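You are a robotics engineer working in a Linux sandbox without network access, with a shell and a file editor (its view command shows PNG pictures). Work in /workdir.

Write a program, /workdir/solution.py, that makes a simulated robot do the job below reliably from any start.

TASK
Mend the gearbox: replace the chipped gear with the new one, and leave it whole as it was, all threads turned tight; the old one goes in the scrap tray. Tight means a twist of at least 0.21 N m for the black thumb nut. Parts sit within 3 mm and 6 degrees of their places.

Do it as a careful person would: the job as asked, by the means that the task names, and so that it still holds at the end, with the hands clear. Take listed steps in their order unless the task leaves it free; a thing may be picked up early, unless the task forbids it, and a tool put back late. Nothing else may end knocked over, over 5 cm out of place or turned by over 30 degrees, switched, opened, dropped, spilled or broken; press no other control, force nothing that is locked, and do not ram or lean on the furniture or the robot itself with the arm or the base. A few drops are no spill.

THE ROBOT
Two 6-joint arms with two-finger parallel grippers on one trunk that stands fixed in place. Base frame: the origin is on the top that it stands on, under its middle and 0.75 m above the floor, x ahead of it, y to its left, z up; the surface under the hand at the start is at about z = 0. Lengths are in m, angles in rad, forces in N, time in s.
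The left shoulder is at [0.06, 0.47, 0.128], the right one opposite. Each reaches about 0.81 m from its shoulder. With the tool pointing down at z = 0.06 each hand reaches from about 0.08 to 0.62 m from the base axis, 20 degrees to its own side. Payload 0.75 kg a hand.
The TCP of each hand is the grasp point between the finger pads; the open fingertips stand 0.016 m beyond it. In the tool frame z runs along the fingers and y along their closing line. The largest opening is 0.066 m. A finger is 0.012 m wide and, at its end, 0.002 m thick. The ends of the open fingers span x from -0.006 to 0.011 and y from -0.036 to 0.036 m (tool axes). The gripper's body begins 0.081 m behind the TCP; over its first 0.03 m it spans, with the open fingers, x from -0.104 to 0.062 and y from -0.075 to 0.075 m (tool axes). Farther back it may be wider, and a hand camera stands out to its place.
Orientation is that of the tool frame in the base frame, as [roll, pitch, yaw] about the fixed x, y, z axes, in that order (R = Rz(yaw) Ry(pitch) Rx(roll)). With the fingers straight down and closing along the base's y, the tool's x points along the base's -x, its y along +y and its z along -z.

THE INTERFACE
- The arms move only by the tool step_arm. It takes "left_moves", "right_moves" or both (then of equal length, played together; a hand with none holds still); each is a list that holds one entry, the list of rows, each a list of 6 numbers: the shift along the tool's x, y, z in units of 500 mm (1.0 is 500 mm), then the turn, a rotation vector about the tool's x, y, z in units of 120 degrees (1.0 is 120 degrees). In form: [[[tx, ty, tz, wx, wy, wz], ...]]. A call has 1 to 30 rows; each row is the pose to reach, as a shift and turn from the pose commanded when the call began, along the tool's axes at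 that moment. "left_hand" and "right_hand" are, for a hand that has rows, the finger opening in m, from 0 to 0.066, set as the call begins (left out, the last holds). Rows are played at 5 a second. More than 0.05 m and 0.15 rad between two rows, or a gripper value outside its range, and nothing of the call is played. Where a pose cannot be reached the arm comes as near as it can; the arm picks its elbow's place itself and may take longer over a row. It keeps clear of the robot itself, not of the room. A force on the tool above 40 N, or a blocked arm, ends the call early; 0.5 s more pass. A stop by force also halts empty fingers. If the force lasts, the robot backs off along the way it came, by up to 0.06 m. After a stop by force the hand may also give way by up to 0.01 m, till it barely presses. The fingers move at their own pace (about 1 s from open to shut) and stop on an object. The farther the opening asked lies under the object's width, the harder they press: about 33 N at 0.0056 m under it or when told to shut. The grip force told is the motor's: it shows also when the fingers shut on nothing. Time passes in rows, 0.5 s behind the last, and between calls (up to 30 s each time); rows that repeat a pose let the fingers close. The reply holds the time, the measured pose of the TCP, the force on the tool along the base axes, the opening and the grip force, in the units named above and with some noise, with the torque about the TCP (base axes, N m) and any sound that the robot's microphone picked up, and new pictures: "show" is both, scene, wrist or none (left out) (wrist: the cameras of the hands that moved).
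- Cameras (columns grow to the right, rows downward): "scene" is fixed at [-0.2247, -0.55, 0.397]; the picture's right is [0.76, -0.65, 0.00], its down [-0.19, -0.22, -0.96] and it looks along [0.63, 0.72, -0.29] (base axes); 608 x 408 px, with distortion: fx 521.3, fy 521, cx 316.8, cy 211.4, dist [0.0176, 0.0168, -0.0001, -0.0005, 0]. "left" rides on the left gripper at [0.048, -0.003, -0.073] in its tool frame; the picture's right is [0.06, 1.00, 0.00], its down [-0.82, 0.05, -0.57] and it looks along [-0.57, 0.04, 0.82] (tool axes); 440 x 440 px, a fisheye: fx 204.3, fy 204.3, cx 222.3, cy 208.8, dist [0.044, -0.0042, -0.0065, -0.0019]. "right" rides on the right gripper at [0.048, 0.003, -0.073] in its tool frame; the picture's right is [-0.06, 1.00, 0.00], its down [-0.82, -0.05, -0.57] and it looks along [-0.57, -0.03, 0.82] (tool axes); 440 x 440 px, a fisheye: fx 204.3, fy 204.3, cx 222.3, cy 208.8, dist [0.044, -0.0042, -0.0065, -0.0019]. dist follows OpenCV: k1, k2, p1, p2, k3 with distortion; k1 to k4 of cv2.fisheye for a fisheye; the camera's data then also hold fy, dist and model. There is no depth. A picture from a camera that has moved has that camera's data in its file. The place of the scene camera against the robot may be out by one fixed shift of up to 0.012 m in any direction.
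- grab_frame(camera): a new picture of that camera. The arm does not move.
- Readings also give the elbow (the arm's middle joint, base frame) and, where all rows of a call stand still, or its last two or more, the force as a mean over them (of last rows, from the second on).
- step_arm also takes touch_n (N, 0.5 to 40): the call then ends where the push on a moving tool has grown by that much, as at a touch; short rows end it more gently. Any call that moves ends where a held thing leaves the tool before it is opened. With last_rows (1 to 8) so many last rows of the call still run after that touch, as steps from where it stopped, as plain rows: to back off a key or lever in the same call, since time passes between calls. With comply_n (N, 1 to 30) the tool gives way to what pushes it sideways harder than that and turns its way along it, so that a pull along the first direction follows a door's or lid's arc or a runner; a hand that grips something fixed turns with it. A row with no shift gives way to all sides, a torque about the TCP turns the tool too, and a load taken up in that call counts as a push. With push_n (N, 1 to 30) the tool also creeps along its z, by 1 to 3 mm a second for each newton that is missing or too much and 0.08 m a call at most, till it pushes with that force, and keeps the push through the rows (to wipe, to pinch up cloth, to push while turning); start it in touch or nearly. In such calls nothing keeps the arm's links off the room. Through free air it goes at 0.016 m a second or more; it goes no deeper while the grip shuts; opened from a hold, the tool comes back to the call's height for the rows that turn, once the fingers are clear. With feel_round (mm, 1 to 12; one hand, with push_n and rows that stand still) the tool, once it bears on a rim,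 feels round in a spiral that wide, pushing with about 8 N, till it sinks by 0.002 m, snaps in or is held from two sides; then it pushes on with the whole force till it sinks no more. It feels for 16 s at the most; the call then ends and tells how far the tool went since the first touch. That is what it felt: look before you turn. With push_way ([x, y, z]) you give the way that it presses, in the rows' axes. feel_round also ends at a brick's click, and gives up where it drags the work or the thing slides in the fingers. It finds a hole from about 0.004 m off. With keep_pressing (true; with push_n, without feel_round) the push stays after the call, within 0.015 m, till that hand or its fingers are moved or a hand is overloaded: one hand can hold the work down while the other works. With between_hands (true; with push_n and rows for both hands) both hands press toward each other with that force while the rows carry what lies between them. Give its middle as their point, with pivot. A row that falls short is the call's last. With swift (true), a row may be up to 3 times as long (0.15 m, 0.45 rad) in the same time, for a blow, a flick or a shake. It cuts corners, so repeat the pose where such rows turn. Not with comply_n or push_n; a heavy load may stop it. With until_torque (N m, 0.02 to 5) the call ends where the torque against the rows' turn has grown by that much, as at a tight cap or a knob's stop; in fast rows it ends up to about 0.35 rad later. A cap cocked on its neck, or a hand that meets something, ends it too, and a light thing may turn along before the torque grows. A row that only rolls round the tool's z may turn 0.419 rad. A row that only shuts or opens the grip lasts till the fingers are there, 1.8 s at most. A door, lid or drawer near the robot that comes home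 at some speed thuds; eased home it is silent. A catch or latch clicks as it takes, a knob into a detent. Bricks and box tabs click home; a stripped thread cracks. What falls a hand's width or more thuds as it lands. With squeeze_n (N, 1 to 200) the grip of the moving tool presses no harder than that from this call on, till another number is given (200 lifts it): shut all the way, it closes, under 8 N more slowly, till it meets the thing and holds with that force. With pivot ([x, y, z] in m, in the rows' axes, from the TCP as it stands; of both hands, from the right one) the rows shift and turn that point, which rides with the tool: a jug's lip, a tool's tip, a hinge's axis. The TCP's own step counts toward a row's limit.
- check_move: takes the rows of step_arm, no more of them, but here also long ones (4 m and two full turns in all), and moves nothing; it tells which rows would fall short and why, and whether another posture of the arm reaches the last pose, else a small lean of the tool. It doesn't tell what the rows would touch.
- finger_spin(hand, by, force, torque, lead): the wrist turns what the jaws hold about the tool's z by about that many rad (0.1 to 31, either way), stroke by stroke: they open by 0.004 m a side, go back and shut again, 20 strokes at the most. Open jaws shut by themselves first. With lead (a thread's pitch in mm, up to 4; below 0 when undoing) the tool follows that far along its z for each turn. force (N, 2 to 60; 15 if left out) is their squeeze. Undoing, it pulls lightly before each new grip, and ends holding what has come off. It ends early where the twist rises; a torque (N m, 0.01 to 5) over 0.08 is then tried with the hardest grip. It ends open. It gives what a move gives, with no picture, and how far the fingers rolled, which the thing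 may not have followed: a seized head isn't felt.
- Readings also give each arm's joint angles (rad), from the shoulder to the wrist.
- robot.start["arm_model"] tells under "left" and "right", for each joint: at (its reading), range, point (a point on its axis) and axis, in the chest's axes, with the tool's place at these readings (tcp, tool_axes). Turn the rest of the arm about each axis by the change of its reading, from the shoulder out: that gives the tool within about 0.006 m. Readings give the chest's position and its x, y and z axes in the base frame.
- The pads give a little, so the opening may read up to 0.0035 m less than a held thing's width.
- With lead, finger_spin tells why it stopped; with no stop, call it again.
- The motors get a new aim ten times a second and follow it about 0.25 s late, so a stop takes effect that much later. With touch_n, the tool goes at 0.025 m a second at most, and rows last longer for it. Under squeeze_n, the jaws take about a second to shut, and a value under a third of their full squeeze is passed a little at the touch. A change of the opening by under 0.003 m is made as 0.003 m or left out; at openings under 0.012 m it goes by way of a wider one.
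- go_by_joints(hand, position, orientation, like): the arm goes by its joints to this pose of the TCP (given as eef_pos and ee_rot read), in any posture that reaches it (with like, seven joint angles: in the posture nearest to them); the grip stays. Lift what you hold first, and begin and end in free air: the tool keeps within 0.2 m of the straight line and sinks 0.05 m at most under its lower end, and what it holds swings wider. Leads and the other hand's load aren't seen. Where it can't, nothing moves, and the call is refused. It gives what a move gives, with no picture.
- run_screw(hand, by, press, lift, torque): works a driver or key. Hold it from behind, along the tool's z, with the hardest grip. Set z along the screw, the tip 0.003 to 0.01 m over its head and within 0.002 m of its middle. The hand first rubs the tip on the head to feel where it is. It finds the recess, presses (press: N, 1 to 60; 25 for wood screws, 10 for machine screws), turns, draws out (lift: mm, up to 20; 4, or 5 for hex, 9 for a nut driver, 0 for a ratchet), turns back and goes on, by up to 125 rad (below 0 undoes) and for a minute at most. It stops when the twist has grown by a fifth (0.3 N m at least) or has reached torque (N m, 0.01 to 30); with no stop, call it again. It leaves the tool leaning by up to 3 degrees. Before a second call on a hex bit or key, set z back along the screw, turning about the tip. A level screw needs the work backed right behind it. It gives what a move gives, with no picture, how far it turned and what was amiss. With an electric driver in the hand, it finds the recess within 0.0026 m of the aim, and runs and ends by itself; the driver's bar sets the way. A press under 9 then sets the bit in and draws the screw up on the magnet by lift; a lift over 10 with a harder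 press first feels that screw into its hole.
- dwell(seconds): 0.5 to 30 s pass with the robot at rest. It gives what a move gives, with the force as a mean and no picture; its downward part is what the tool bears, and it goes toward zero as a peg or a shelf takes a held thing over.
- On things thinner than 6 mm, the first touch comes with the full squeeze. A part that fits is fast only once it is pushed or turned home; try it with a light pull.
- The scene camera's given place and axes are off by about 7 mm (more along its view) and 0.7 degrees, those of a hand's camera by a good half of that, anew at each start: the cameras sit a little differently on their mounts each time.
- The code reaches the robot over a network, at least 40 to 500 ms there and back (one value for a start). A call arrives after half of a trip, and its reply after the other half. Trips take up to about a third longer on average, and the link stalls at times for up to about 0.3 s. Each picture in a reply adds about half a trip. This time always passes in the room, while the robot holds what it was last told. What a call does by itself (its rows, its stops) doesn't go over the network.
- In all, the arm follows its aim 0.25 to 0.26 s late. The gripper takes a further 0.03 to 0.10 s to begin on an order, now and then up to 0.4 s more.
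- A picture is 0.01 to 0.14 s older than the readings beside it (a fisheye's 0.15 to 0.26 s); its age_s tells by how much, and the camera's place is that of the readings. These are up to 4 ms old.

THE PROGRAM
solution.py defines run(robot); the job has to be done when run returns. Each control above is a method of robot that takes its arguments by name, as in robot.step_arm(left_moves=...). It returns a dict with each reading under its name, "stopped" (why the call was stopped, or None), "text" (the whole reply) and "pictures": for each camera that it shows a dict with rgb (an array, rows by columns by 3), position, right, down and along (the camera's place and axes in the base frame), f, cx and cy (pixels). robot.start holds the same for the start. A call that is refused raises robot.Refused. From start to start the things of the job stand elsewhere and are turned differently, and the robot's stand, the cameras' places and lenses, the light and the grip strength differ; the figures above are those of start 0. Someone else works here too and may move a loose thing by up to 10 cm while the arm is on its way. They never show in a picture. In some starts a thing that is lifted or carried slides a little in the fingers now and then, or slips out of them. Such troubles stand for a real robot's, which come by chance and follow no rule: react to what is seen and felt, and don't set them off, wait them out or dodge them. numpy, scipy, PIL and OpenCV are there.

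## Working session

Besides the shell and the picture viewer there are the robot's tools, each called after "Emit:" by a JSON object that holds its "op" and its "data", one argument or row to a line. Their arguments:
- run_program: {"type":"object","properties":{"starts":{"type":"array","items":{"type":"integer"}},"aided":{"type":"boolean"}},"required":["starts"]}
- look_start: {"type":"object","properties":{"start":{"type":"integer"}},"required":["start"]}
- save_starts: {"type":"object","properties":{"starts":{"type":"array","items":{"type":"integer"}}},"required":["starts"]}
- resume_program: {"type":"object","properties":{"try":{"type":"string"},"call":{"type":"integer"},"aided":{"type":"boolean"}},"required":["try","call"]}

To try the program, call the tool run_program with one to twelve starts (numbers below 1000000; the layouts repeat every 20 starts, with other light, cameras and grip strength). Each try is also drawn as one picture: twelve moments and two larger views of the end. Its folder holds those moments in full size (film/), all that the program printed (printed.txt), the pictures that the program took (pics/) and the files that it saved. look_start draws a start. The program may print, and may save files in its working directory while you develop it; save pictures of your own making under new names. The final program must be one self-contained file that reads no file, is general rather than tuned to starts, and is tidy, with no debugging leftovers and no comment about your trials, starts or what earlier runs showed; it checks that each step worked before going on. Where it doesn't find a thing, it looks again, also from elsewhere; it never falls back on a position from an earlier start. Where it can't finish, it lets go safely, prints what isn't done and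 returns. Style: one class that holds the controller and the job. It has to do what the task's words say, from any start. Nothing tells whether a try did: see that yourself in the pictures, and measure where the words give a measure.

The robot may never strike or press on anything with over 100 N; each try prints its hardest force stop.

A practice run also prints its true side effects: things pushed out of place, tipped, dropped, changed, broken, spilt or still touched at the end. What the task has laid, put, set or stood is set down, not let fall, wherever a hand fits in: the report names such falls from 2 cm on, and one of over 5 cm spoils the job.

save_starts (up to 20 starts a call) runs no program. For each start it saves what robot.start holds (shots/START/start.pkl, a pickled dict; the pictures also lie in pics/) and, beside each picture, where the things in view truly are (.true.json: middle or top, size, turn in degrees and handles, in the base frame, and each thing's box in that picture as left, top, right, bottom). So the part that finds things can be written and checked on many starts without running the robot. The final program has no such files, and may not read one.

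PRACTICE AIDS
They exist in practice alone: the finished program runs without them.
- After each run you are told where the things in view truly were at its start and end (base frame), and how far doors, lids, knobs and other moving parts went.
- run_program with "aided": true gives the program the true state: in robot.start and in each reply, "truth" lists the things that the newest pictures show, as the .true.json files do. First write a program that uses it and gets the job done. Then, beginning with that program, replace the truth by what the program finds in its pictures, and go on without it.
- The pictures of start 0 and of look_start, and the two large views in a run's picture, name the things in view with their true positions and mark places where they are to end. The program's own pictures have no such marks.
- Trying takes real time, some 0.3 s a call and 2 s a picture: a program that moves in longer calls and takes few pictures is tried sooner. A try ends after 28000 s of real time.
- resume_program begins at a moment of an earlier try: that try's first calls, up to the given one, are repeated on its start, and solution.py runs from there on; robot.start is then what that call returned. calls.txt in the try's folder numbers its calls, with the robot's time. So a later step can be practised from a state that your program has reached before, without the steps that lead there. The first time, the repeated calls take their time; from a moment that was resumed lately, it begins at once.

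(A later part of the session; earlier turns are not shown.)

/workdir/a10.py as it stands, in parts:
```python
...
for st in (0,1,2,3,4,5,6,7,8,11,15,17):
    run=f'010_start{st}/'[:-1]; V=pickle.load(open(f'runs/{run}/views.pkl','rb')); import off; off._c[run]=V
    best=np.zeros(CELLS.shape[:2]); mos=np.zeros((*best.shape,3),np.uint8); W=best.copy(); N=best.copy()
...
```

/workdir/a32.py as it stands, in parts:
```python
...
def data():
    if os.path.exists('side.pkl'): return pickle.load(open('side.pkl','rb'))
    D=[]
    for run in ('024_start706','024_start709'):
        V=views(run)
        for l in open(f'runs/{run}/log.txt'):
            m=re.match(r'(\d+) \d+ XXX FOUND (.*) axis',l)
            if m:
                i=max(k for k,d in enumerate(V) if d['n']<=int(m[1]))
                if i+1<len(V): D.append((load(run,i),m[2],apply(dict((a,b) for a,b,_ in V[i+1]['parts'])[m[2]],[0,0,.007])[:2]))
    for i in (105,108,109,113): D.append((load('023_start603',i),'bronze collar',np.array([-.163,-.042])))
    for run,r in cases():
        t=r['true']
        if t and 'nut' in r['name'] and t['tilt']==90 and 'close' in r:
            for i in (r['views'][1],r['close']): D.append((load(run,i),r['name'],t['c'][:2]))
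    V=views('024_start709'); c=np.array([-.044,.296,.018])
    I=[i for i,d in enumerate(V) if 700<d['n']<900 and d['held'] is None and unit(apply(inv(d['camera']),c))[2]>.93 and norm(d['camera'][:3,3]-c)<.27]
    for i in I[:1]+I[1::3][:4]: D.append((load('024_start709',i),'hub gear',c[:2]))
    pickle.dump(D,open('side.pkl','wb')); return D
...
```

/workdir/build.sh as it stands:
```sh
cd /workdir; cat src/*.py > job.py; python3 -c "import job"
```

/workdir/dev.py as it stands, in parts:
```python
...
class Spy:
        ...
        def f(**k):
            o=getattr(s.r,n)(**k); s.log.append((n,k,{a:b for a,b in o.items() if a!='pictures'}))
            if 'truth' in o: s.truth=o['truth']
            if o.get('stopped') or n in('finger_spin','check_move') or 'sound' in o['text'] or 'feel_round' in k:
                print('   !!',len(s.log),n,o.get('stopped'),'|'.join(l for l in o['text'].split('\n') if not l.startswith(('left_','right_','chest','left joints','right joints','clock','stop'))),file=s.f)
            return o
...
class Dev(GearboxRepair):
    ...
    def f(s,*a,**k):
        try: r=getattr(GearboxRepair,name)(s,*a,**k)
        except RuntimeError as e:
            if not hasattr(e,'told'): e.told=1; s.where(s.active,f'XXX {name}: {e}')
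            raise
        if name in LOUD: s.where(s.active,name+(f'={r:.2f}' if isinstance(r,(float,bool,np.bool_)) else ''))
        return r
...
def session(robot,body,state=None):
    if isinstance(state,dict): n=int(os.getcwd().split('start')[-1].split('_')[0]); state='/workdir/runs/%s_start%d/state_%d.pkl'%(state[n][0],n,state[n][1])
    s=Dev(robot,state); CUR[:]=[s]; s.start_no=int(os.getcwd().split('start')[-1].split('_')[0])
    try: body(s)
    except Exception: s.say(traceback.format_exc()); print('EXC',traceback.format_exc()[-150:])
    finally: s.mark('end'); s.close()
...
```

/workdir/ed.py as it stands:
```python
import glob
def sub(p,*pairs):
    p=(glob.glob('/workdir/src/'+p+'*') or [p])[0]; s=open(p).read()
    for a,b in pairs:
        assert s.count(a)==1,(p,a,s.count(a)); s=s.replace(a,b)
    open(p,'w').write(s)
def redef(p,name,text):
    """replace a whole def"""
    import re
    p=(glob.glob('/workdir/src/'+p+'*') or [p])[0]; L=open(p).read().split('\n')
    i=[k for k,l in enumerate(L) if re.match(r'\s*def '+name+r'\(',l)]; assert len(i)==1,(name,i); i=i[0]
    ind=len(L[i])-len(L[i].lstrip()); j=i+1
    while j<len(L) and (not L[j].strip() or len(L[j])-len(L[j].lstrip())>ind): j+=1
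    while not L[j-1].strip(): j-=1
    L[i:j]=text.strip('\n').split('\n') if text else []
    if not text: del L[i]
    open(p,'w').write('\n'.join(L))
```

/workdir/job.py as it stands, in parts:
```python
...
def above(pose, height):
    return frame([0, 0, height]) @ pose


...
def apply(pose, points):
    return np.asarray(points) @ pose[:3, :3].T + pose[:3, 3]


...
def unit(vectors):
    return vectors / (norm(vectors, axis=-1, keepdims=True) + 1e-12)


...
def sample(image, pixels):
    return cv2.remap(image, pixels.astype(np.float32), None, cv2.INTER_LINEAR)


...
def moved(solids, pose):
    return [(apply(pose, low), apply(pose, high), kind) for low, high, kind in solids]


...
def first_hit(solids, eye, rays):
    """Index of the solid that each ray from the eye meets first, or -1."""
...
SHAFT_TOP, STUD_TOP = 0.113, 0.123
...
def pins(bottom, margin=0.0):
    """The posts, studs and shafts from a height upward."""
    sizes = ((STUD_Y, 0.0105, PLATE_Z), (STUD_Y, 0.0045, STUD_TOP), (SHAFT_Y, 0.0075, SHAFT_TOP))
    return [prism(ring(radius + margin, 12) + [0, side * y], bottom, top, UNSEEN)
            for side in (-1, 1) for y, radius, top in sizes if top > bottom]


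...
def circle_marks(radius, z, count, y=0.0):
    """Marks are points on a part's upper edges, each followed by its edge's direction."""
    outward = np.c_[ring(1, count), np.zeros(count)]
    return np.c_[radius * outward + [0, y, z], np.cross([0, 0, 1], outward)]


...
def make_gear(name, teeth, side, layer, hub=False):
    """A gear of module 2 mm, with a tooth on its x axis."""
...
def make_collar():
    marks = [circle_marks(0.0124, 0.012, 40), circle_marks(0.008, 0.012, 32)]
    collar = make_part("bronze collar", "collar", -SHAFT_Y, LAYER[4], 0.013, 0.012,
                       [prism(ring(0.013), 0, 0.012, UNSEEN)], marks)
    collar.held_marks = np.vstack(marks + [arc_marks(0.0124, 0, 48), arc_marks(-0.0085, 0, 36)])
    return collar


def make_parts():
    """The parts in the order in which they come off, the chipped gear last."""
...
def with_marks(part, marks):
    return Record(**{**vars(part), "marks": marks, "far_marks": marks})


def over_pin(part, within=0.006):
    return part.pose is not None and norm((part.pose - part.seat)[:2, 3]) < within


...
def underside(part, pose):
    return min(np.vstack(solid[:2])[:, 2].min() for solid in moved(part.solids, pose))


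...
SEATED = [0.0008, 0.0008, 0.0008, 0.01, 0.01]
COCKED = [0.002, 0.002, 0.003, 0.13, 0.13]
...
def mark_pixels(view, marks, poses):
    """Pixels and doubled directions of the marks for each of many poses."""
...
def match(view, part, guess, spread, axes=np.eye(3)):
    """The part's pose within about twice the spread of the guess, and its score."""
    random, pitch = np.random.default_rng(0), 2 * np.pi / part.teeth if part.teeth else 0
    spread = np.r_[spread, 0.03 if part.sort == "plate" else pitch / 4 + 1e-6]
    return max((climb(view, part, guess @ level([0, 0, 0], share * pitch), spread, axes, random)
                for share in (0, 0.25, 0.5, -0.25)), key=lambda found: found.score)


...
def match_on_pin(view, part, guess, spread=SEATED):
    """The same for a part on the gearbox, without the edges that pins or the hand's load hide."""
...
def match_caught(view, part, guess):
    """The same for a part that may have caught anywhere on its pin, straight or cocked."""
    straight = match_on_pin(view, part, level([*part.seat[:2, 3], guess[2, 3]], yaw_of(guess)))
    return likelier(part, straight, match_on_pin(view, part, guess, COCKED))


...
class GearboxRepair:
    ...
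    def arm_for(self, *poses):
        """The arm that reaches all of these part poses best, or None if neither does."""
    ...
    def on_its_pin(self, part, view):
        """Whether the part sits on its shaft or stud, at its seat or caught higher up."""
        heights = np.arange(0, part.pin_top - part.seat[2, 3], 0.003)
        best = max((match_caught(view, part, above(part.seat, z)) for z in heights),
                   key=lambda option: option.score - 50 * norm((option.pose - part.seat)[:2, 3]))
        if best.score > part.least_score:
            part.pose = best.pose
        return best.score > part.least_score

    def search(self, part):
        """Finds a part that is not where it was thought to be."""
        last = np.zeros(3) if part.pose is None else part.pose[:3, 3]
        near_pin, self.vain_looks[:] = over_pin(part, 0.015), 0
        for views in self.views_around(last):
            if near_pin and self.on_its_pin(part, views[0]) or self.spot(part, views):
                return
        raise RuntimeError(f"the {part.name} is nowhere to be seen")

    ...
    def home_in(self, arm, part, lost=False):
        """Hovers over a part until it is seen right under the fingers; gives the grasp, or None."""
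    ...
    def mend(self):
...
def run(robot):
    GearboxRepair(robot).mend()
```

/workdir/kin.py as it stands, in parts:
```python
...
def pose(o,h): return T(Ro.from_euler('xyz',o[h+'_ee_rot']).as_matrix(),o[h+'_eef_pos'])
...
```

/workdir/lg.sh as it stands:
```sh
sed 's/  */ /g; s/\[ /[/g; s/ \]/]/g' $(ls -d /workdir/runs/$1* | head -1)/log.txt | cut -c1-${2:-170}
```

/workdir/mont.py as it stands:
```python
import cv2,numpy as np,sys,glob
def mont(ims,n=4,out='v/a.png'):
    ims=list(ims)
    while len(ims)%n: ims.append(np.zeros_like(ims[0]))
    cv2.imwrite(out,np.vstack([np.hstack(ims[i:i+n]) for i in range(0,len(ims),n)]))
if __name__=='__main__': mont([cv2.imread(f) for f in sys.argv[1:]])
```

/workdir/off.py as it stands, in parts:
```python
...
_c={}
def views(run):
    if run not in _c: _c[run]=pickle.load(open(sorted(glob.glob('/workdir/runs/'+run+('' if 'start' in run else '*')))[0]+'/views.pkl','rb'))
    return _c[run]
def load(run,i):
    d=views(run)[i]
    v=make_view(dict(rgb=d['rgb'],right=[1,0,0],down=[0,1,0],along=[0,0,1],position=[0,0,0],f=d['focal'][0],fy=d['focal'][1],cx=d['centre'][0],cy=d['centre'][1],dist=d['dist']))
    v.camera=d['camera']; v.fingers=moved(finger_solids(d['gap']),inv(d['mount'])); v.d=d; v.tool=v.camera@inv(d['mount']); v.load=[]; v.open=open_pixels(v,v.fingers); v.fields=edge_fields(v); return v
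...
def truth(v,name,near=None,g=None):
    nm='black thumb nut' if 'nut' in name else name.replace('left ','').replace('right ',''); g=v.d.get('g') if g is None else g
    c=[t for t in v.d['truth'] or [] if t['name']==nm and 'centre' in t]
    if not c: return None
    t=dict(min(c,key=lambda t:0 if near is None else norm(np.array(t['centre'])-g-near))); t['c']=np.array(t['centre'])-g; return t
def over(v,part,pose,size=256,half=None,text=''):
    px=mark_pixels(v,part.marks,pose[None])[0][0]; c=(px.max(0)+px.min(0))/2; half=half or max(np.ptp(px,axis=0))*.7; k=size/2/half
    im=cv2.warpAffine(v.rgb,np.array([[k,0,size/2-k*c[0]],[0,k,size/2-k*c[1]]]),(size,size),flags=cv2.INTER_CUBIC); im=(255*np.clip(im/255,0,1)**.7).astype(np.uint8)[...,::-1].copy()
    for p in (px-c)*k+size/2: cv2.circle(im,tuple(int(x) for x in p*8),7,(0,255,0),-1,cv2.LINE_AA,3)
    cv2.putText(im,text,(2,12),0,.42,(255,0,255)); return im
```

View /workdir/v/a.png

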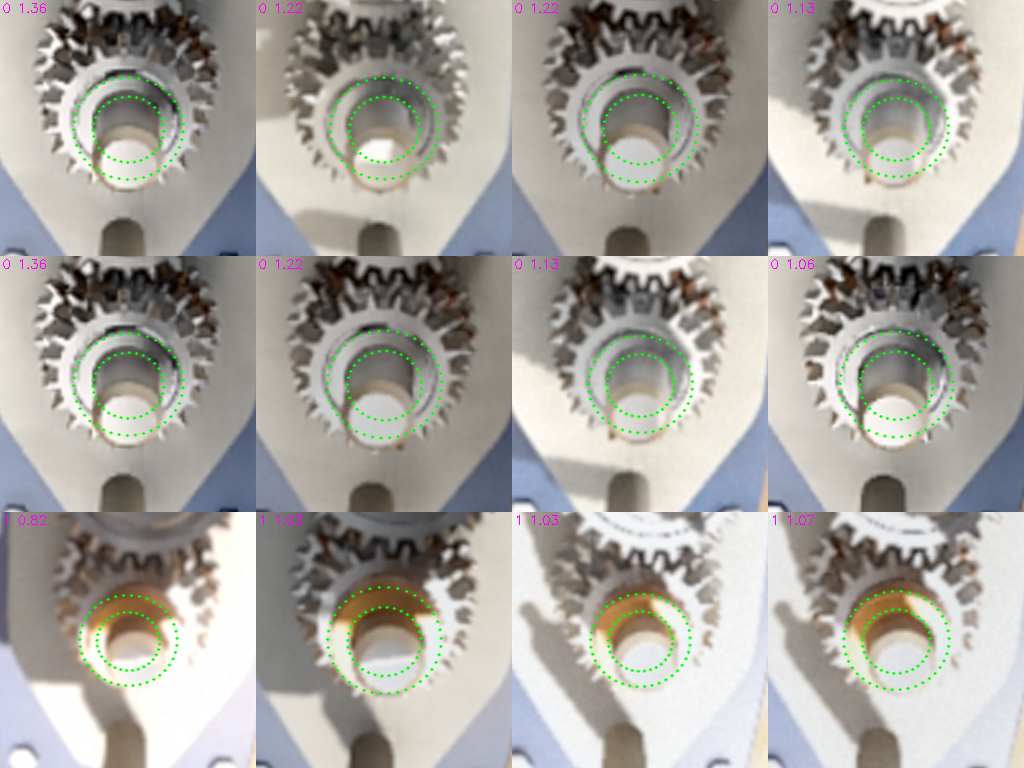

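```bash
cd /workdir && cat > a52.py <<'E'
from off import *
import off
np.set_printoptions(precision=2)
H=pickle.load(open('pins.pkl','rb')); off._c['H']=H; R=pickle.load(open('pins_res.pkl','rb'))
p=make_collar(); out=[]
def warmth(view,pose):
    own,around=(sample(view.cues,mark_pixels(view,circle_marks(r,.012,40),pose[None])[0])[0,:,0] for r in (0.0105,0.021))
    return [np.median(around)-np.percentile(own,k) for k in (10,20,30)]
for r in R:
    if r[1]==p.name:
        v=load('H',r[0]); out.append((r[0],r[2],r[3],r[4],r[5],*warmth(v,p.seat)))
o=np.array(out); np.save('warm.npy',o)
for k in (5,6,7):
    print(np.sort(o[o[:,1]==1,k])[:8],np.sort(o[o[:,1]==0,k])[-8:])
a=o[o[:,1]==1]; b=o[o[:,1]==0]
mont([over(load('H',int(x[0])),p,p.seat,200,50,'%d s%.2f w%.2f'%(x[1],x[4],x[6])) for x in list(a[np.argsort(a[:,6])[:5]])+list(b[np.argsort(-b[:,6])[:5]])],5)
E
python3 a52.py
```

```text
[0.3  0.79 0.9  0.92 0.98 1.04 1.05 1.05] [0.82 0.82 0.83 0.83 0.83 0.89 0.9  0.91]
[0.03 0.65 0.66 0.68 0.73 0.83 0.83 0.83] [0.78 0.78 0.79 0.79 0.8  0.83 0.84 0.86]
[-0.01  0.06  0.07  0.28  0.28  0.3   0.44  0.47] [0.64 0.64 0.65 0.66 0.67 0.68 0.7  0.75]
```

View /workdir/v/a.png

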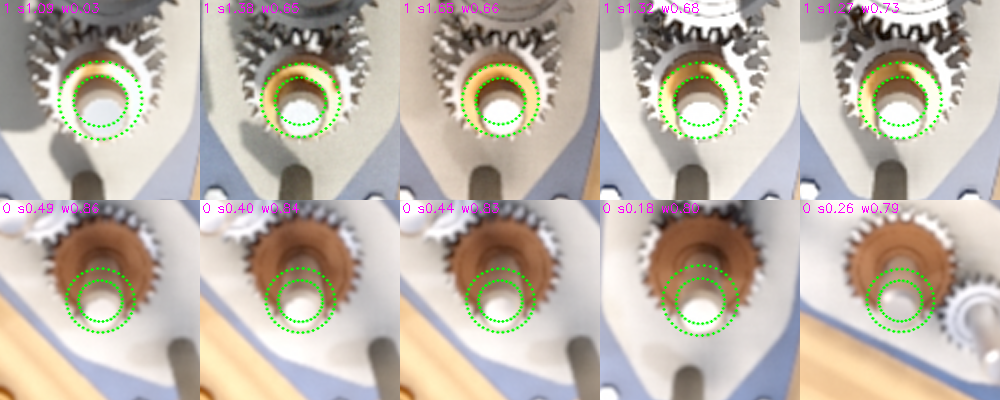

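```bash
cd /workdir && cat > a52.py <<'E'
from off import *
import off
np.set_printoptions(precision=2)
H=pickle.load(open('pins.pkl','rb')); off._c['H']=H; R=pickle.load(open('pins_res.pkl','rb'))
p=make_collar(); out=[]
def warmth(view,pose,r0,z0):
    own,around=(sample(view.cues,mark_pixels(view,circle_marks(r,z0,40),pose[None])[0])[0,:,0] for r in (r0,0.021))
    return [np.median(around)-np.percentile(own,k) for k in (10,20)]
for r in R:
    if r[1]==p.name and dict((n,f) for n,_,f in H[r[0]]['parts'])['nineteen-tooth gear']:
        v=load('H',r[0]); out.append((r[0],r[2],r[3],r[4],r[5],*warmth(v,p.seat,.0105,.012),*warmth(v,p.seat,.0115,.009),*warmth(v,p.seat,.0125,.007)))
o=np.array(out); np.save('warm.npy',o)
for k in range(5,11):
    print(np.sort(o[o[:,1]==1,k])[:8],np.sort(o[o[:,1]==0,k])[-8:])
E
python3 a52.py
```

```text
[0.3  0.79 0.9  0.92 0.98 1.04 1.05 1.05] [0.24 0.24 0.25 0.26 0.27 0.27 0.29 0.33]
[0.03 0.65 0.66 0.68 0.73 0.83 0.83 0.83] [0.18 0.19 0.19 0.19 0.21 0.21 0.21 0.26]
[0.41 0.65 0.85 0.87 0.9  0.94 0.96 0.98] [0.19 0.2  0.2  0.2  0.2  0.21 0.23 0.24]
[0.12 0.58 0.65 0.68 0.71 0.72 0.73 0.74] [0.15 0.15 0.16 0.16 0.16 0.16 0.16 0.2 ]
[0.59 0.59 0.62 0.64 0.65 0.66 0.66 0.67] [0.11 0.11 0.11 0.11 0.11 0.13 0.14 0.15]
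[0.44 0.52 0.52 0.55 0.55 0.57 0.57 0.59] [0.05 0.05 0.05 0.06 0.06 0.07 0.07 0.09]
```

```bash
cd /workdir && cat > a53.py <<'E'
from off import *
import off
from multiprocessing import Pool
H=pickle.load(open('pins.pkl','rb')); off._c['H']=H; R=pickle.load(open('pins_res.pkl','rb'))
P={p.name:p for p in make_parts()+[make_gear('new gear',25,-1,1)]}
def one(r):
    v=load('H',r[0]); p=P[r[1]]; f=match_caught(v,p,p.seat)
    return (*r,f.score/p.least_score,norm((f.pose-p.seat)[:3,3]))
if __name__=='__main__':
    J=[]
    for n in P:
        J+=sorted([r for r in R if r[1]==n and r[3]<.155 and not r[2]],key=lambda r:-r[5])[:25]
        J+=sorted([r for r in R if r[1]==n and r[3]<.155 and r[2] and r[4]<.02],key=lambda r:r[5])[:15]
    with Pool(2) as pool: Q=pool.map(one,J,5)
    np.set_printoptions(precision=2)
    for n in P:
        a,b=(np.sort([r[6] for r in Q if r[1]==n and r[2]==t]) for t in (1,0))
        print(n[:16].ljust(16),'there',a[:3],'absent',b[-4:],'off',np.sort([r[7]*1e3 for r in Q if r[1]==n and r[2]])[-5:])
E
time python3 a53.py
```

```text
left thumb nut   there [1.09 1.29 1.32] absent [0.5  0.54 0.65 0.79] off [1.99 2.03 2.11 2.63 5.59]
right thumb nut  there [1.13 1.35 1.36] absent [] off [0.89 0.93 1.74 2.73 2.89]
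end plate        there [1.22 1.22 1.27] absent [0.97 0.97 1.07 1.08] off [1.1  1.2  1.43 1.73 2.33]
bronze collar    there [1.03 1.03 1.06] absent [1.6  1.64 1.65 1.74] off [1.76 4.81 6.09 8.07 9.23]
hub gear         there [1.12 1.17 1.24] absent [0.79 0.79 0.82 0.84] off [0.6  0.63 0.66 1.07 1.14]
nineteen-tooth g there [1.07 1.1  1.1 ] absent [0.9  0.98 1.01 1.08] off [0.78 0.85 0.92 1.26 2.37]
left twenty-two- there [1.18 1.23 1.26] absent [0.79 0.8  0.8  0.82] off [0.78 0.9  0.94 1.03 1.08]
right twenty-two there [0.89 0.95 1.06] absent [1.05 1.08 1.09 1.14] off [0.86 0.87 0.94 1.15 1.47]
chipped gear     there [1.03 1.08 1.08] absent [] off [1.81 1.87 3.09 4.04 4.11]
new gear         there [1.08 1.13 1.2 ] absent [] off [0.66 0.66 0.72 0.78 0.96]
real	1m1.783s
user	2m0.359s
sys	0m1.337s
```

```bash
cd /workdir && cat > a53.py <<'E'
from off import *
import off
from multiprocessing import Pool
H=pickle.load(open('pins.pkl','rb')); off._c['H']=H; R=pickle.load(open('pins_res.pkl','rb'))
P={p.name:p for p in make_parts()+[make_gear('new gear',25,-1,1)]}
def one(r):
    v=load('H',r[0]); p=P[r[1]]; o=[]
    for z in (0,.003,.006,.009):
        g=above(p.seat,z); a=match_on_pin(v,p,g); b=match_on_pin(v,p,g,COCKED); o.append((a.pose,a.score,b.pose,b.score))
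    return (*r,o)
if __name__=='__main__':
    J=[]
    for n in P:
        J+=sorted([r for r in R if r[1]==n and not r[2] and r[4]<.02],key=lambda r:-r[5])[:16]
        J+=sorted([r for r in R if r[1]==n and r[3]<.155 and r[2] and r[4]<.02],key=lambda r:r[5])[:12]
    with Pool(2) as pool: Q=pool.map(one,J,5)
    pickle.dump(Q,open('caught.pkl','wb'))
E
time python3 a53.py; cat > a54.py <<'E'
from off import *
Q=pickle.load(open('caught.pkl','rb')); P={p.name:p for p in make_parts()+[make_gear('new gear',25,-1,1)]}
def d(p,pose,s): return '%.2f z%.1f r%.1f t%.0f'%(s/p.least_score,(pose-p.seat)[2,3]*1e3,norm((pose-p.seat)[:2,3])*1e3,np.degrees(np.arccos(pose[2,2])))
for n,p in P.items():
    A=[o for r in Q if r[1]==n and not r[2] for o in r[6]]
    print(n[:12].ljust(12),'straight',[d(p,*o[:2]) for o in sorted(A,key=lambda o:-o[1])[:2]],'\n      cocked',[d(p,*o[2:]) for o in sorted(A,key=lambda o:-o[3])[:5]])
    B=[o for o in A if underside(p,o[2])>p.seat[2,3]-.003 and norm((o[2]-p.seat)[:2,3])<.003]
    print('      plausible',[d(p,*o[2:]) for o in sorted(B,key=lambda o:-o[3])[:3]])
E
python3 a54.py
```

```text
left thumb n straight ['0.21 z-1.0 r1.7 t0', '0.18 z1.8 r2.4 t0'] 
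      cocked ['0.41 z3.0 r6.0 t10', '0.41 z2.8 r5.9 t9', '0.40 z1.8 r5.1 t9', '0.39 z-0.5 r4.0 t10']
      plausible []
right thumb  straight [] 
      cocked []
      plausible []
end plate    straight ['0.78 z2.7 r0.9 t0', '0.77 z1.6 r1.0 t0'] 
      cocked ['1.01 z-2.6 r3.5 t6', '1.00 z-3.4 r3.0 t11', '0.96 z-1.1 r4.5 t6', '0.90 z1.0 r4.6 t7', '0.90 z-2.3 r2.1 t7']
      plausible ['0.79 z0.7 r0.4 t3', '0.78 z4.1 r1.3 t8', '0.78 z4.2 r1.4 t8']
bronze colla straight ['1.36 z-1.7 r1.7 t0', '1.22 z-1.7 r2.0 t0'] 
      cocked ['1.75 z1.8 r5.8 t10', '1.74 z1.6 r5.7 t9', '1.68 z0.6 r5.2 t9', '1.65 z0.7 r5.8 t7', '1.65 z1.8 r7.2 t15']
      plausible ['1.25 z2.1 r2.6 t6', '1.18 z4.9 r2.8 t12', '1.17 z2.9 r2.2 t15']
hub gear     straight ['0.34 z-1.7 r1.0 t0', '0.31 z-0.2 r1.1 t0'] 
      cocked ['0.80 z-5.8 r6.4 t20', '0.74 z-5.7 r5.6 t13', '0.73 z-5.7 r4.9 t10', '0.72 z-5.5 r5.4 t9', '0.72 z-5.5 r5.6 t17']
      plausible ['0.37 z6.4 r2.9 t17', '0.37 z5.2 r1.6 t13', '0.34 z0.1 r1.3 t6']
nineteen-too straight ['0.46 z-1.0 r0.8 t0', '0.45 z1.8 r1.9 t0'] 
      cocked ['1.08 z-5.7 r1.1 t17', '1.01 z3.4 r8.0 t18', '0.91 z5.1 r7.7 t16', '0.90 z-3.3 r4.4 t13', '0.90 z5.2 r7.8 t17']
      plausible ['0.52 z6.3 r2.9 t13', '0.42 z2.1 r1.7 t6', '0.40 z3.5 r2.3 t8']
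left twenty- straight [] 
      cocked []
      plausible []
right twenty straight ['0.47 z-0.9 r1.2 t0', '0.39 z-0.9 r1.8 t0'] 
      cocked ['1.15 z4.9 r7.1 t16', '1.15 z4.7 r7.0 t16', '1.14 z4.5 r7.0 t16', '1.13 z5.0 r7.2 t17', '1.05 z5.6 r7.6 t15']
      plausible ['0.39 z7.7 r2.9 t11']
chipped gear straight ['0.40 z-0.5 r0.7 t0', '0.30 z2.5 r0.2 t0'] 
      cocked ['1.06 z9.5 r8.1 t17', '0.86 z5.2 r5.7 t13', '0.85 z4.1 r3.4 t16', '0.84 z2.4 r2.9 t16', '0.57 z7.0 r3.7 t16']
      plausible []
new gear     straight ['0.29 z-0.5 r0.7 t0', '0.22 z2.5 r0.2 t0'] 
      cocked ['0.76 z9.5 r8.1 t17', '0.62 z5.2 r5.7 t13', '0.61 z4.1 r3.4 t16', '0.61 z2.4 r2.9 t16', '0.42 z7.0 r3.7 t16']
      plausible []
real	2m43.464s
user	5m19.462s
sys	0m1.572s
```

```bash
cd /workdir && cat > e1.py <<'E'
from ed import *
redef('30','match_on_pin','''def shows_bronze(view, pose):
    """Whether a collar's wall shows at this pose, warmer in tint than the steel around it."""
    rings = (mark_pixels(view, circle_marks(r, 0.007, 40), pose[None])[0] for r in (0.0125, 0.021))
    wall, around = (sample(view.cues, pixels)[..., 0] for pixels in rings)
    return np.median(around) - np.percentile(wall, 10) > 0.3


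def match_on_pin(view, part, guess, spread=SEATED):
    """The same for a part on the gearbox, without the edges that pins or the hand's load hide.

    A pose that fits the pin counts for more, above all among the gears, where edges are faint.
    """
    eye = view.camera[:3, 3]
    screens = pins(guess[2, 3] + part.height + 0.001, 0.002) + moved(view.load, view.camera)
    shown = first_hit(screens, eye, unit(apply(guess, part.marks[:, :3]) - eye)) < 0
    if shown.mean() < 0.2 or part.sort == "collar" and not shows_bronze(view, guess):
        return Record(pose=guess, score=0.0)
    found = match(view, with_marks(part, part.marks[shown]), guess, spread)
    sunk = part.seat[2, 3] - underside(part, found.pose)
    if max(sunk, norm((found.pose - part.seat)[:2, 3])) > 0.003:
        found.score *= 0.85
    elif part.pin_top == SHAFT_TOP:
        found.score *= 1.4
    return found
''')
sub('65',('''        if best.score > part.least_score:
            part.pose = best.pose
        return best.score > part.least_score
''','''        last, part.pose = part.pose, best.pose if best.score > part.least_score else part.seat
        if part.pose is best.pose or self.home_in(self.arm_for(part.seat), part) is not None:
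            return True
        part.pose = last
        return False
'''),('over_pin(part, 0.015), 0','over_pin(part, 0.04), 0'))
E
python3 e1.py; ./build.sh; awk 'length>100' job.py; grep -n -B3 -A6 "def shows_bronze" job.py | head -30; ./lg.sh 045_start820 | grep -E "XXX|sight" | sed -n '48,75p'
```

```text
737-    return Record(pose=found.pose, score=min(found.score, 2.2 * rim[0]))
738-
739-
740:def shows_bronze(view, pose):
741-    """Whether a collar's wall shows at this pose, warmer in tint than the steel around it."""
742-    rings = (mark_pixels(view, circle_marks(r, 0.007, 40), pose[None])[0] for r in (0.0125, 0.021))
743-    wall, around = (sample(view.cues, pixels)[..., 0] for pixels in rings)
744-    return np.median(around) - np.percentile(wall, 10) > 0.3
745-
746-
228 491 sight 44 left 0.92 96 [-7.8 -9.5 17.7]
236 504 sight 45 left 0.93 89 [-10.8 -19.7 6.7]
239 512 sight 46 left 0.75 394 [-0.2 -1.7 0.6]
246 523 sight 47 left 0.89 280 [0.1 -1.7 0.]
249 530 sight 48 left 1.0 26 [-1.5 0.2 16.1]
257 544 sight 49 left 1.0 68 [-6.4 3.5 7.5]
260 551 sight 50 left 0.84 467 [0.2 -0.6 0.7]
268 564 sight 51 left 0.88 312 [0.3 -0.4 0.3]
271 571 sight 52 left 0.87 76 [1.9 3. 0.6]
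279 585 sight 53 left 0.87 104 [2.7 7.1 -5.8]
282 593 sight 54 left 0.73 395 [-0.3 -1.4 0.4]
290 605 sight 55 left 0.89 269 [0.3 -1.3 0.2]
293 614 sight 56 left 0.97 33 [-3. 3.5 3.4]
302 628 sight 57 left 0.0 19 [0. 0. 0.]
305 637 sight 58 left 0.79 436 [0.4 -0.4 1.]
310 646 XXX take_off: the left twenty-two-tooth gear slipped out of the fingers tip [0. 20.5 88.5] lean [0.1 0.2] yaw -89.8 gap 14.8 32.5 F [-0.4, 1.3, -0.3] [-0.26, 0.28
315 656 sight 59 left 0.81 383 [1.5 -0.5 0.3]
318 672 sight 60 left 0.98 96 [-14.1 -41.2 14.7]
321 680 sight 61 left 0.89 165 [-2.2 4. 5.]
324 689 sight 62 left 0.76 435 [1.2 -0.1 -0.]
327 710 sight 63 left 0.79 224 [0.3 1.8 1.7]
330 718 sight 64 left 1.0 58 [-2.1 15.8 14.3]
333 727 sight 65 left 0.82 385 [2.6 0. -0.8]
336 746 sight 66 left 0.9 175 [-0.9 0.3 3.2]
339 754 sight 67 left 0.99 107 [-18.1 6.7 13.]
342 763 sight 68 left 0.94 165 [0.3 -3.3 7.5]
345 767 sight 69 left 0.74 416 [0.2 -0.6 0.8]
348 772 sight 70 left 0.81 256 [5.4 -1.9 -1.2]
```

```bash
cd /workdir && grep -h XXX runs/0[1-4]*/log.txt | awk '{print}' | sed 's/  */ /g; s/\[ /[/g' | grep -E "slipped|missed|does not" | awk -F'tip \\[' '{split($2,a," "); if (a[1]<12 && a[1]>-12) print}' | cut -c1-120 | wc -l; for f in runs/0[1-4]*/log.txt; do sed 's/  */ /g; s/\[ /[/g' $f | grep XXX | grep -E "slipped|missed|does not" | awk -v f=$(basename $(dirname $f)) -F'tip \\[' '{split($2,a," "); if (a[1]<12 && a[1]>-12 && a[2]<110 && a[2]>-110) print f, $1, a[1],a[2],a[3]}' | cut -c1-130; done | tail -50; cat faults.py | head -60
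```

```text
36
013_start0 330 768 XXX scrap: the fingers missed the chipped gear  1.7 -23.1 51.
013_start15 349 708 XXX scrap: the fingers missed the chipped gear  1.2 -24.2 51.6]
013_start15 444 991 XXX scrap: the fingers missed the chipped gear  -0.2 -26.1 43.6]
013_start3 337 662 XXX scrap: the fingers missed the chipped gear  1.5 -23. 51.
013_start7 365 710 XXX scrap: the chipped gear slipped out of the fingers  -0.7 -18.8 142.4]
015_start102 301 569 XXX take_off: the left twenty-two-tooth gear slipped out of the fingers  -0.2 19.7 93.6]
015_start108 407 864 XXX put_on: the left hand does not come free  -2.1 -23.8 103.
015_start9 404 901 XXX put_on: the left hand does not come free  2.2 -25.2 104.3]
016_start112 386 729 XXX put_on: the new gear slipped out of the fingers  4.1 -18. 150.7]
016_start113 350 652 XXX scrap: the fingers missed the chipped gear  -0.2 -25.2 47.9]
016_start113 384 742 XXX scrap: the fingers missed the chipped gear  -0.1 -25.7 102.3]
016_start113 418 828 XXX scrap: the fingers missed the chipped gear  -0.1 -24.9 102.
016_start113 452 914 XXX scrap: the fingers missed the chipped gear  0. -25.8 103.4]
017_start208 253 603 XXX take_off: the hub gear slipped out of the fingers  -0.2 21.2 102.1]
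021_start501 365 805 XXX scrap: the chipped gear slipped out of the fingers  -8.6 -34.2 156.5]
021_start501 410 906 XXX put_on: the new gear slipped out of the fingers  1.7 -18.9 153.8]
021_start503 251 495 XXX take_off: the bronze collar slipped out of the fingers  -5.8 36.6 155.5]
021_start509 365 727 XXX scrap: the chipped gear slipped out of the fingers  0.9 -19.7 154.4]
021_start511 571 1183 XXX put_on: the hub gear slipped out of the fingers  1.5 20.4 134.4]
021_start516 388 710 XXX take_off: the left twenty-two-tooth gear slipped out of the fingers  -0.6 19.4 136.8]
023_start603 294 562 XXX take_off: the nineteen-tooth gear slipped out of the fingers  -0.5 -25.2 128.
023_start603 336 639 XXX take_off: the left twenty-two-tooth gear slipped out of the fingers  -2.9 25.3 157.5]
023_start606 326 642 XXX take_off: the right twenty-two-tooth gear slipped out of the fingers  0.2 -24.2 102.
023_start618 237 567 XXX take_off: the bronze collar slipped out of the fingers  0.6 -23.5 142.2]
024_start706 162 345 XXX topple the left thumb nut slipped out of the fingers   
039_start818 981 1767 XXX put_on: the left thumb nut does not get tight  0.6 92.4 118.4]
045_start820 310 646 XXX take_off: the left twenty-two-tooth gear slipped out of the fingers  0. 20.5 88.5]
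045_start820 477 1141 XXX take_off: the right twenty-two-tooth gear slipped out of the fingers  0.1 -23. 102.
045_start820 750 1877 XXX put_on: the right twenty-two-tooth gear does not show in its seat  1.1 -23.7 111.1]
045_start824 280 539 XXX take_off: the nineteen-tooth gear slipped out of the fingers  -0.2 -24.3 127.
045_start828 266 556 XXX take_off: the hub gear slipped out of the fingers  0.7 18.6 114.6]
045_start829 429 826 XXX put_on: the right twenty-two-tooth gear does not show in its seat  2.9 -23.6 107.9]
"""dev only: lets go of parts in mid-carry to exercise the recovery"""
from dev import *
def inject(s,rate=.3,sorts=('gear','collar','plate')):
    rng=np.random.default_rng(s.start_no); play=s.play; done=set()
    def f(arm,path,**o):
        p=arm.held
        if p and p.sort in sorts and len(path)>8 and (s.k,) not in done:
            P=np.array([chain(arm,q,arm.errors)[0][:3,3] for q in path]); high=np.flatnonzero(P[:-3,2]>.1)
            if norm(P[-1,:2]-P[0,:2])>.05 and len(high):
                done.add((s.k,))
                if rng.random()<rate:
                    k=rng.choice(high); play(arm,path[:k+1]); s.say('XXX RELEASE',p.name,P[k]*1e3)
                    play(arm,path[k+1:k+3],opening=max(s.gap(arm),2*p.radius)+.006); return play(arm,path[k+3:])
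        return play(arm,path,**o)
    s.play=f; carry=s.carry_out; s.k=0
    def c(step,part): s.k+=1; return carry(step,part)
    s.carry_out=c; s.mend()
```

```bash
cd /workdir && cat > a55.py <<'E'
"""far look after mishaps near the pin: old and new on_its_pin against the truth"""
from off import *
import off,re,job_v9,job
from multiprocessing import Pool
P={p.name:p for p in make_parts()+[make_gear('new gear',25,-1,1)]}
def far(m,v,part):
    hs=np.arange(0,part.pin_top-part.seat[2,3],.003)
    return max((m.match_caught(v,part,above(part.seat,z)) for z in hs),key=lambda o:o.score-50*norm((o.pose-part.seat)[:2,3]))
def one(run):
    L=open(f'runs/{run}/log.txt').read().split('\n'); out=[]; seen=0
    for k,l in enumerate(L):
        if 'XXX' not in l or 'RELEASE' in l: continue
        n=[n for n in P if n in l]
        m=[x for x in L[k+1:k+6] if ' sight ' in x]
        if not n or not m or not os.path.exists(f'runs/{run}/views.pkl'): continue
        i=int(m[0].split()[3]); p=P[n[0]]
        try: v=load(run,i)
        except Exception as e: continue
        if v.d['held'] or norm((v.tool-p.seat)[:2,3])>.04 or v.d.get('g') is None: continue
        seen+=1
        if seen>4: break
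        r=''
        for mod in (job_v9,job):
            f=far(mod,v,p); r+=' | %.2f %s'%(f.score/p.least_score,(f.pose-p.seat)[:3,3]*1e3)
        c=apply(p.seat,[0,0,.0125 if 'hub' in p.name else p.height/2]); t=truth(v,p.name,c)
        out.append(' '.join(f"{run[:3]}_{run[9:]} {i} {p.name[:9]} {r} || {t and (t['c']-c)*1e3} {t and t['tilt']}".replace('[ ','[').split()))
    off._c.clear(); return out
if __name__=='__main__':
    runs=[d.split('/')[1] for d in sorted(glob.glob('runs/0*_start*/log.txt')) if int(d[5:8])>=15 and 'XXX' in open(d).read()]
    with Pool(2) as pool:
        for o in pool.imap(one,runs):
            for l in o: print(l)
E
time python3 a55.py
```

```text
015_102 56 left twen | 1.28 [-0.2 -0. 0.5] | 1.79 [-0.2 -0. 0.5] || [0. -0. 0.2] 0
016_112 71 new gear | 0.46 [0.6 1.1 48.7] | 0.65 [0.6 1.1 48.7] || [183. 124. -48.7] 0
016_113 65 chipped g | 0.70 [0.4 1. 0.7] | 0.98 [-0.5 0.9 -0.5] || [0. 0. 0.3] 0
016_113 74 chipped g | 0.81 [0.3 1.5 -1.6] | 1.07 [-0.6 1.2 -0.7] || [0. 0. 0.3] 0
016_113 83 chipped g | 0.73 [0.8 1.8 -0.6] | 0.88 [-0.7 1.2 -0.4] || [0. 0. 0.3] 0
016_114 32 left thum | 1.65 [1. 1.8 -0.2] | 1.65 [1. 1.8 -0.2] || [0. 0. -0.2] 0
016_114 34 left thum | 1.61 [0.6 1.6 -0. ] | 1.61 [0.6 1.6 -0. ] || [0. 0. -0.2] 0
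016_114 36 left thum | 1.60 [0.8 1.3 -0.6] | 1.60 [0.8 1.3 -0.6] || [0. 0. -0.2] 0
017_208 48 hub gear | 1.59 [0.1 0. -0.4] | 2.22 [0.1 0. -0.4] || [0. 0. -0.] 0
017_208 54 nineteen- | 1.67 [0. -0.1 -0.4] | 2.33 [0. -0.1 -0.4] || [0. 0. 0.1] 0
021_501 65 chipped g | 0.24 [-0.2 0.1 50.9] | 0.34 [0.7 0.1 57. ] || [-168. -156. -48.7] 180
021_501 74 new gear | 0.40 [0.1 -0. -2.7] | 0.34 [0.1 -0. -2.7] || [121. 37. -48.7] 0
021_506 76 new gear | 0.62 [-0.9 1.5 2.5] | 0.53 [-0.9 1.5 2.5] || [161. 8. -48.7] 0
021_509 66 chipped g | 1.65 [0.7 -0.5 58.2] | 2.31 [0.7 -0.5 58.2] || [2. 1. 59.3] 21
021_509 69 chipped g | 1.60 [0.8 -0.2 58. ] | 2.23 [0.8 -0.2 58. ] || [2. 1. 59.3] 21
021_509 72 chipped g | 1.65 [0.7 -0.1 57.6] | 2.31 [0.7 -0.1 57.6] || [2. 1. 59.3] 21
021_511 107 hub gear | 1.36 [-0.3 0.3 0.2] | 1.90 [-0.3 0.3 0.2] || None None
021_516 68 left twen | 1.46 [-0.3 0.2 0.4] | 2.04 [-0.3 0.2 0.4] || [0. -0. 0.2] 0
023_603 54 nineteen- | 1.19 [-0.2 0.4 0.1] | 1.67 [-0.2 0.4 0.1] || [0. 0. 0.1] 0
023_603 61 left twen | 1.27 [-0.1 0.6 0.5] | 1.77 [-0.1 0.6 0.5] || [0. -0. 0.2] 0
023_606 60 right twe | 1.28 [0.2 0.5 0.6] | 1.79 [0.2 0.5 0.6] || [0. 0. 0.2] 0
023_618 44 bronze co | 1.69 [-1.1 0.5 4.4] | 2.36 [-1.1 0.5 4.4] || [0. 0. 0.4] 0
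024_706 125 bronze co | 1.70 [-1.5 4.4 -6.5] | 0.53 [-0.9 3.4 13.8] || [-174. 41. -82.6] 90
024_706 125 bronze co | 1.70 [-1.5 4.4 -6.5] | 0.53 [-0.9 3.4 13.8] || [-174. 41. -82.6] 90
039_818 116 left thum | 0.62 [-2.3 2.2 1.2] | 0.53 [-2.3 2.2 1.2] || None None
045_820 59 left twen | 0.95 [-0.9 0.3 0.3] | 1.33 [-0.9 0.3 0.3] || [0. -0. 0.2] 0
045_820 99 left twen | 1.09 [-0.8 -0.3 -0.3] | 1.52 [-0.8 -0.3 -0.3] || [0. -0. 0.2] 0
045_820 105 right twe | 0.77 [-0.4 -0.1 -0. ] | 1.08 [-0.4 -0.1 -0. ] || [0. 0. 0.2] 0
045_820 146 right twe | 0.94 [-0.6 -0.3 0.1] | 1.38 [-0.9 0.7 1.2] || [0. 0. 0.2] 0
045_822 36 right thu | 1.58 [-0.4 0.1 6.6] | 1.58 [-0.4 0.1 6.6] || [0. 0. 7.8] 0
045_822 123 right thu | 1.56 [-0.5 0.3 -0.2] | 1.56 [-0.5 0.3 -0.2] || [0. 0. -0.2] 0
045_824 53 nineteen- | 1.31 [0.1 -0.1 1.4] | 1.88 [0.4 -0.1 0.1] || [0. 0. 0.1] 0
045_828 49 hub gear | 1.41 [0.1 0.5 -0.2] | 1.98 [0.1 0.5 -0.2] || [0. 0. -0.] 0
045_829 76 right twe | 1.04 [0.5 -0.3 0.3] | 1.46 [0.5 -0.3 0.3] || [0. 0. 0.2] 0
real	4m38.879s
user	8m52.379s
sys	0m2.806s
```

```bash
cd /workdir && cp -r src src_v10 && cp job.py job_v10.py
cat > solution.py <<'E'
import sys; sys.path.insert(0,'/workdir')
from dev import *
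def run(robot): session(robot,lambda s:s.mend())
E
df -h /workdir | tail -1
```

```text
/dev/vda        252G   19G   63G  23% /
```

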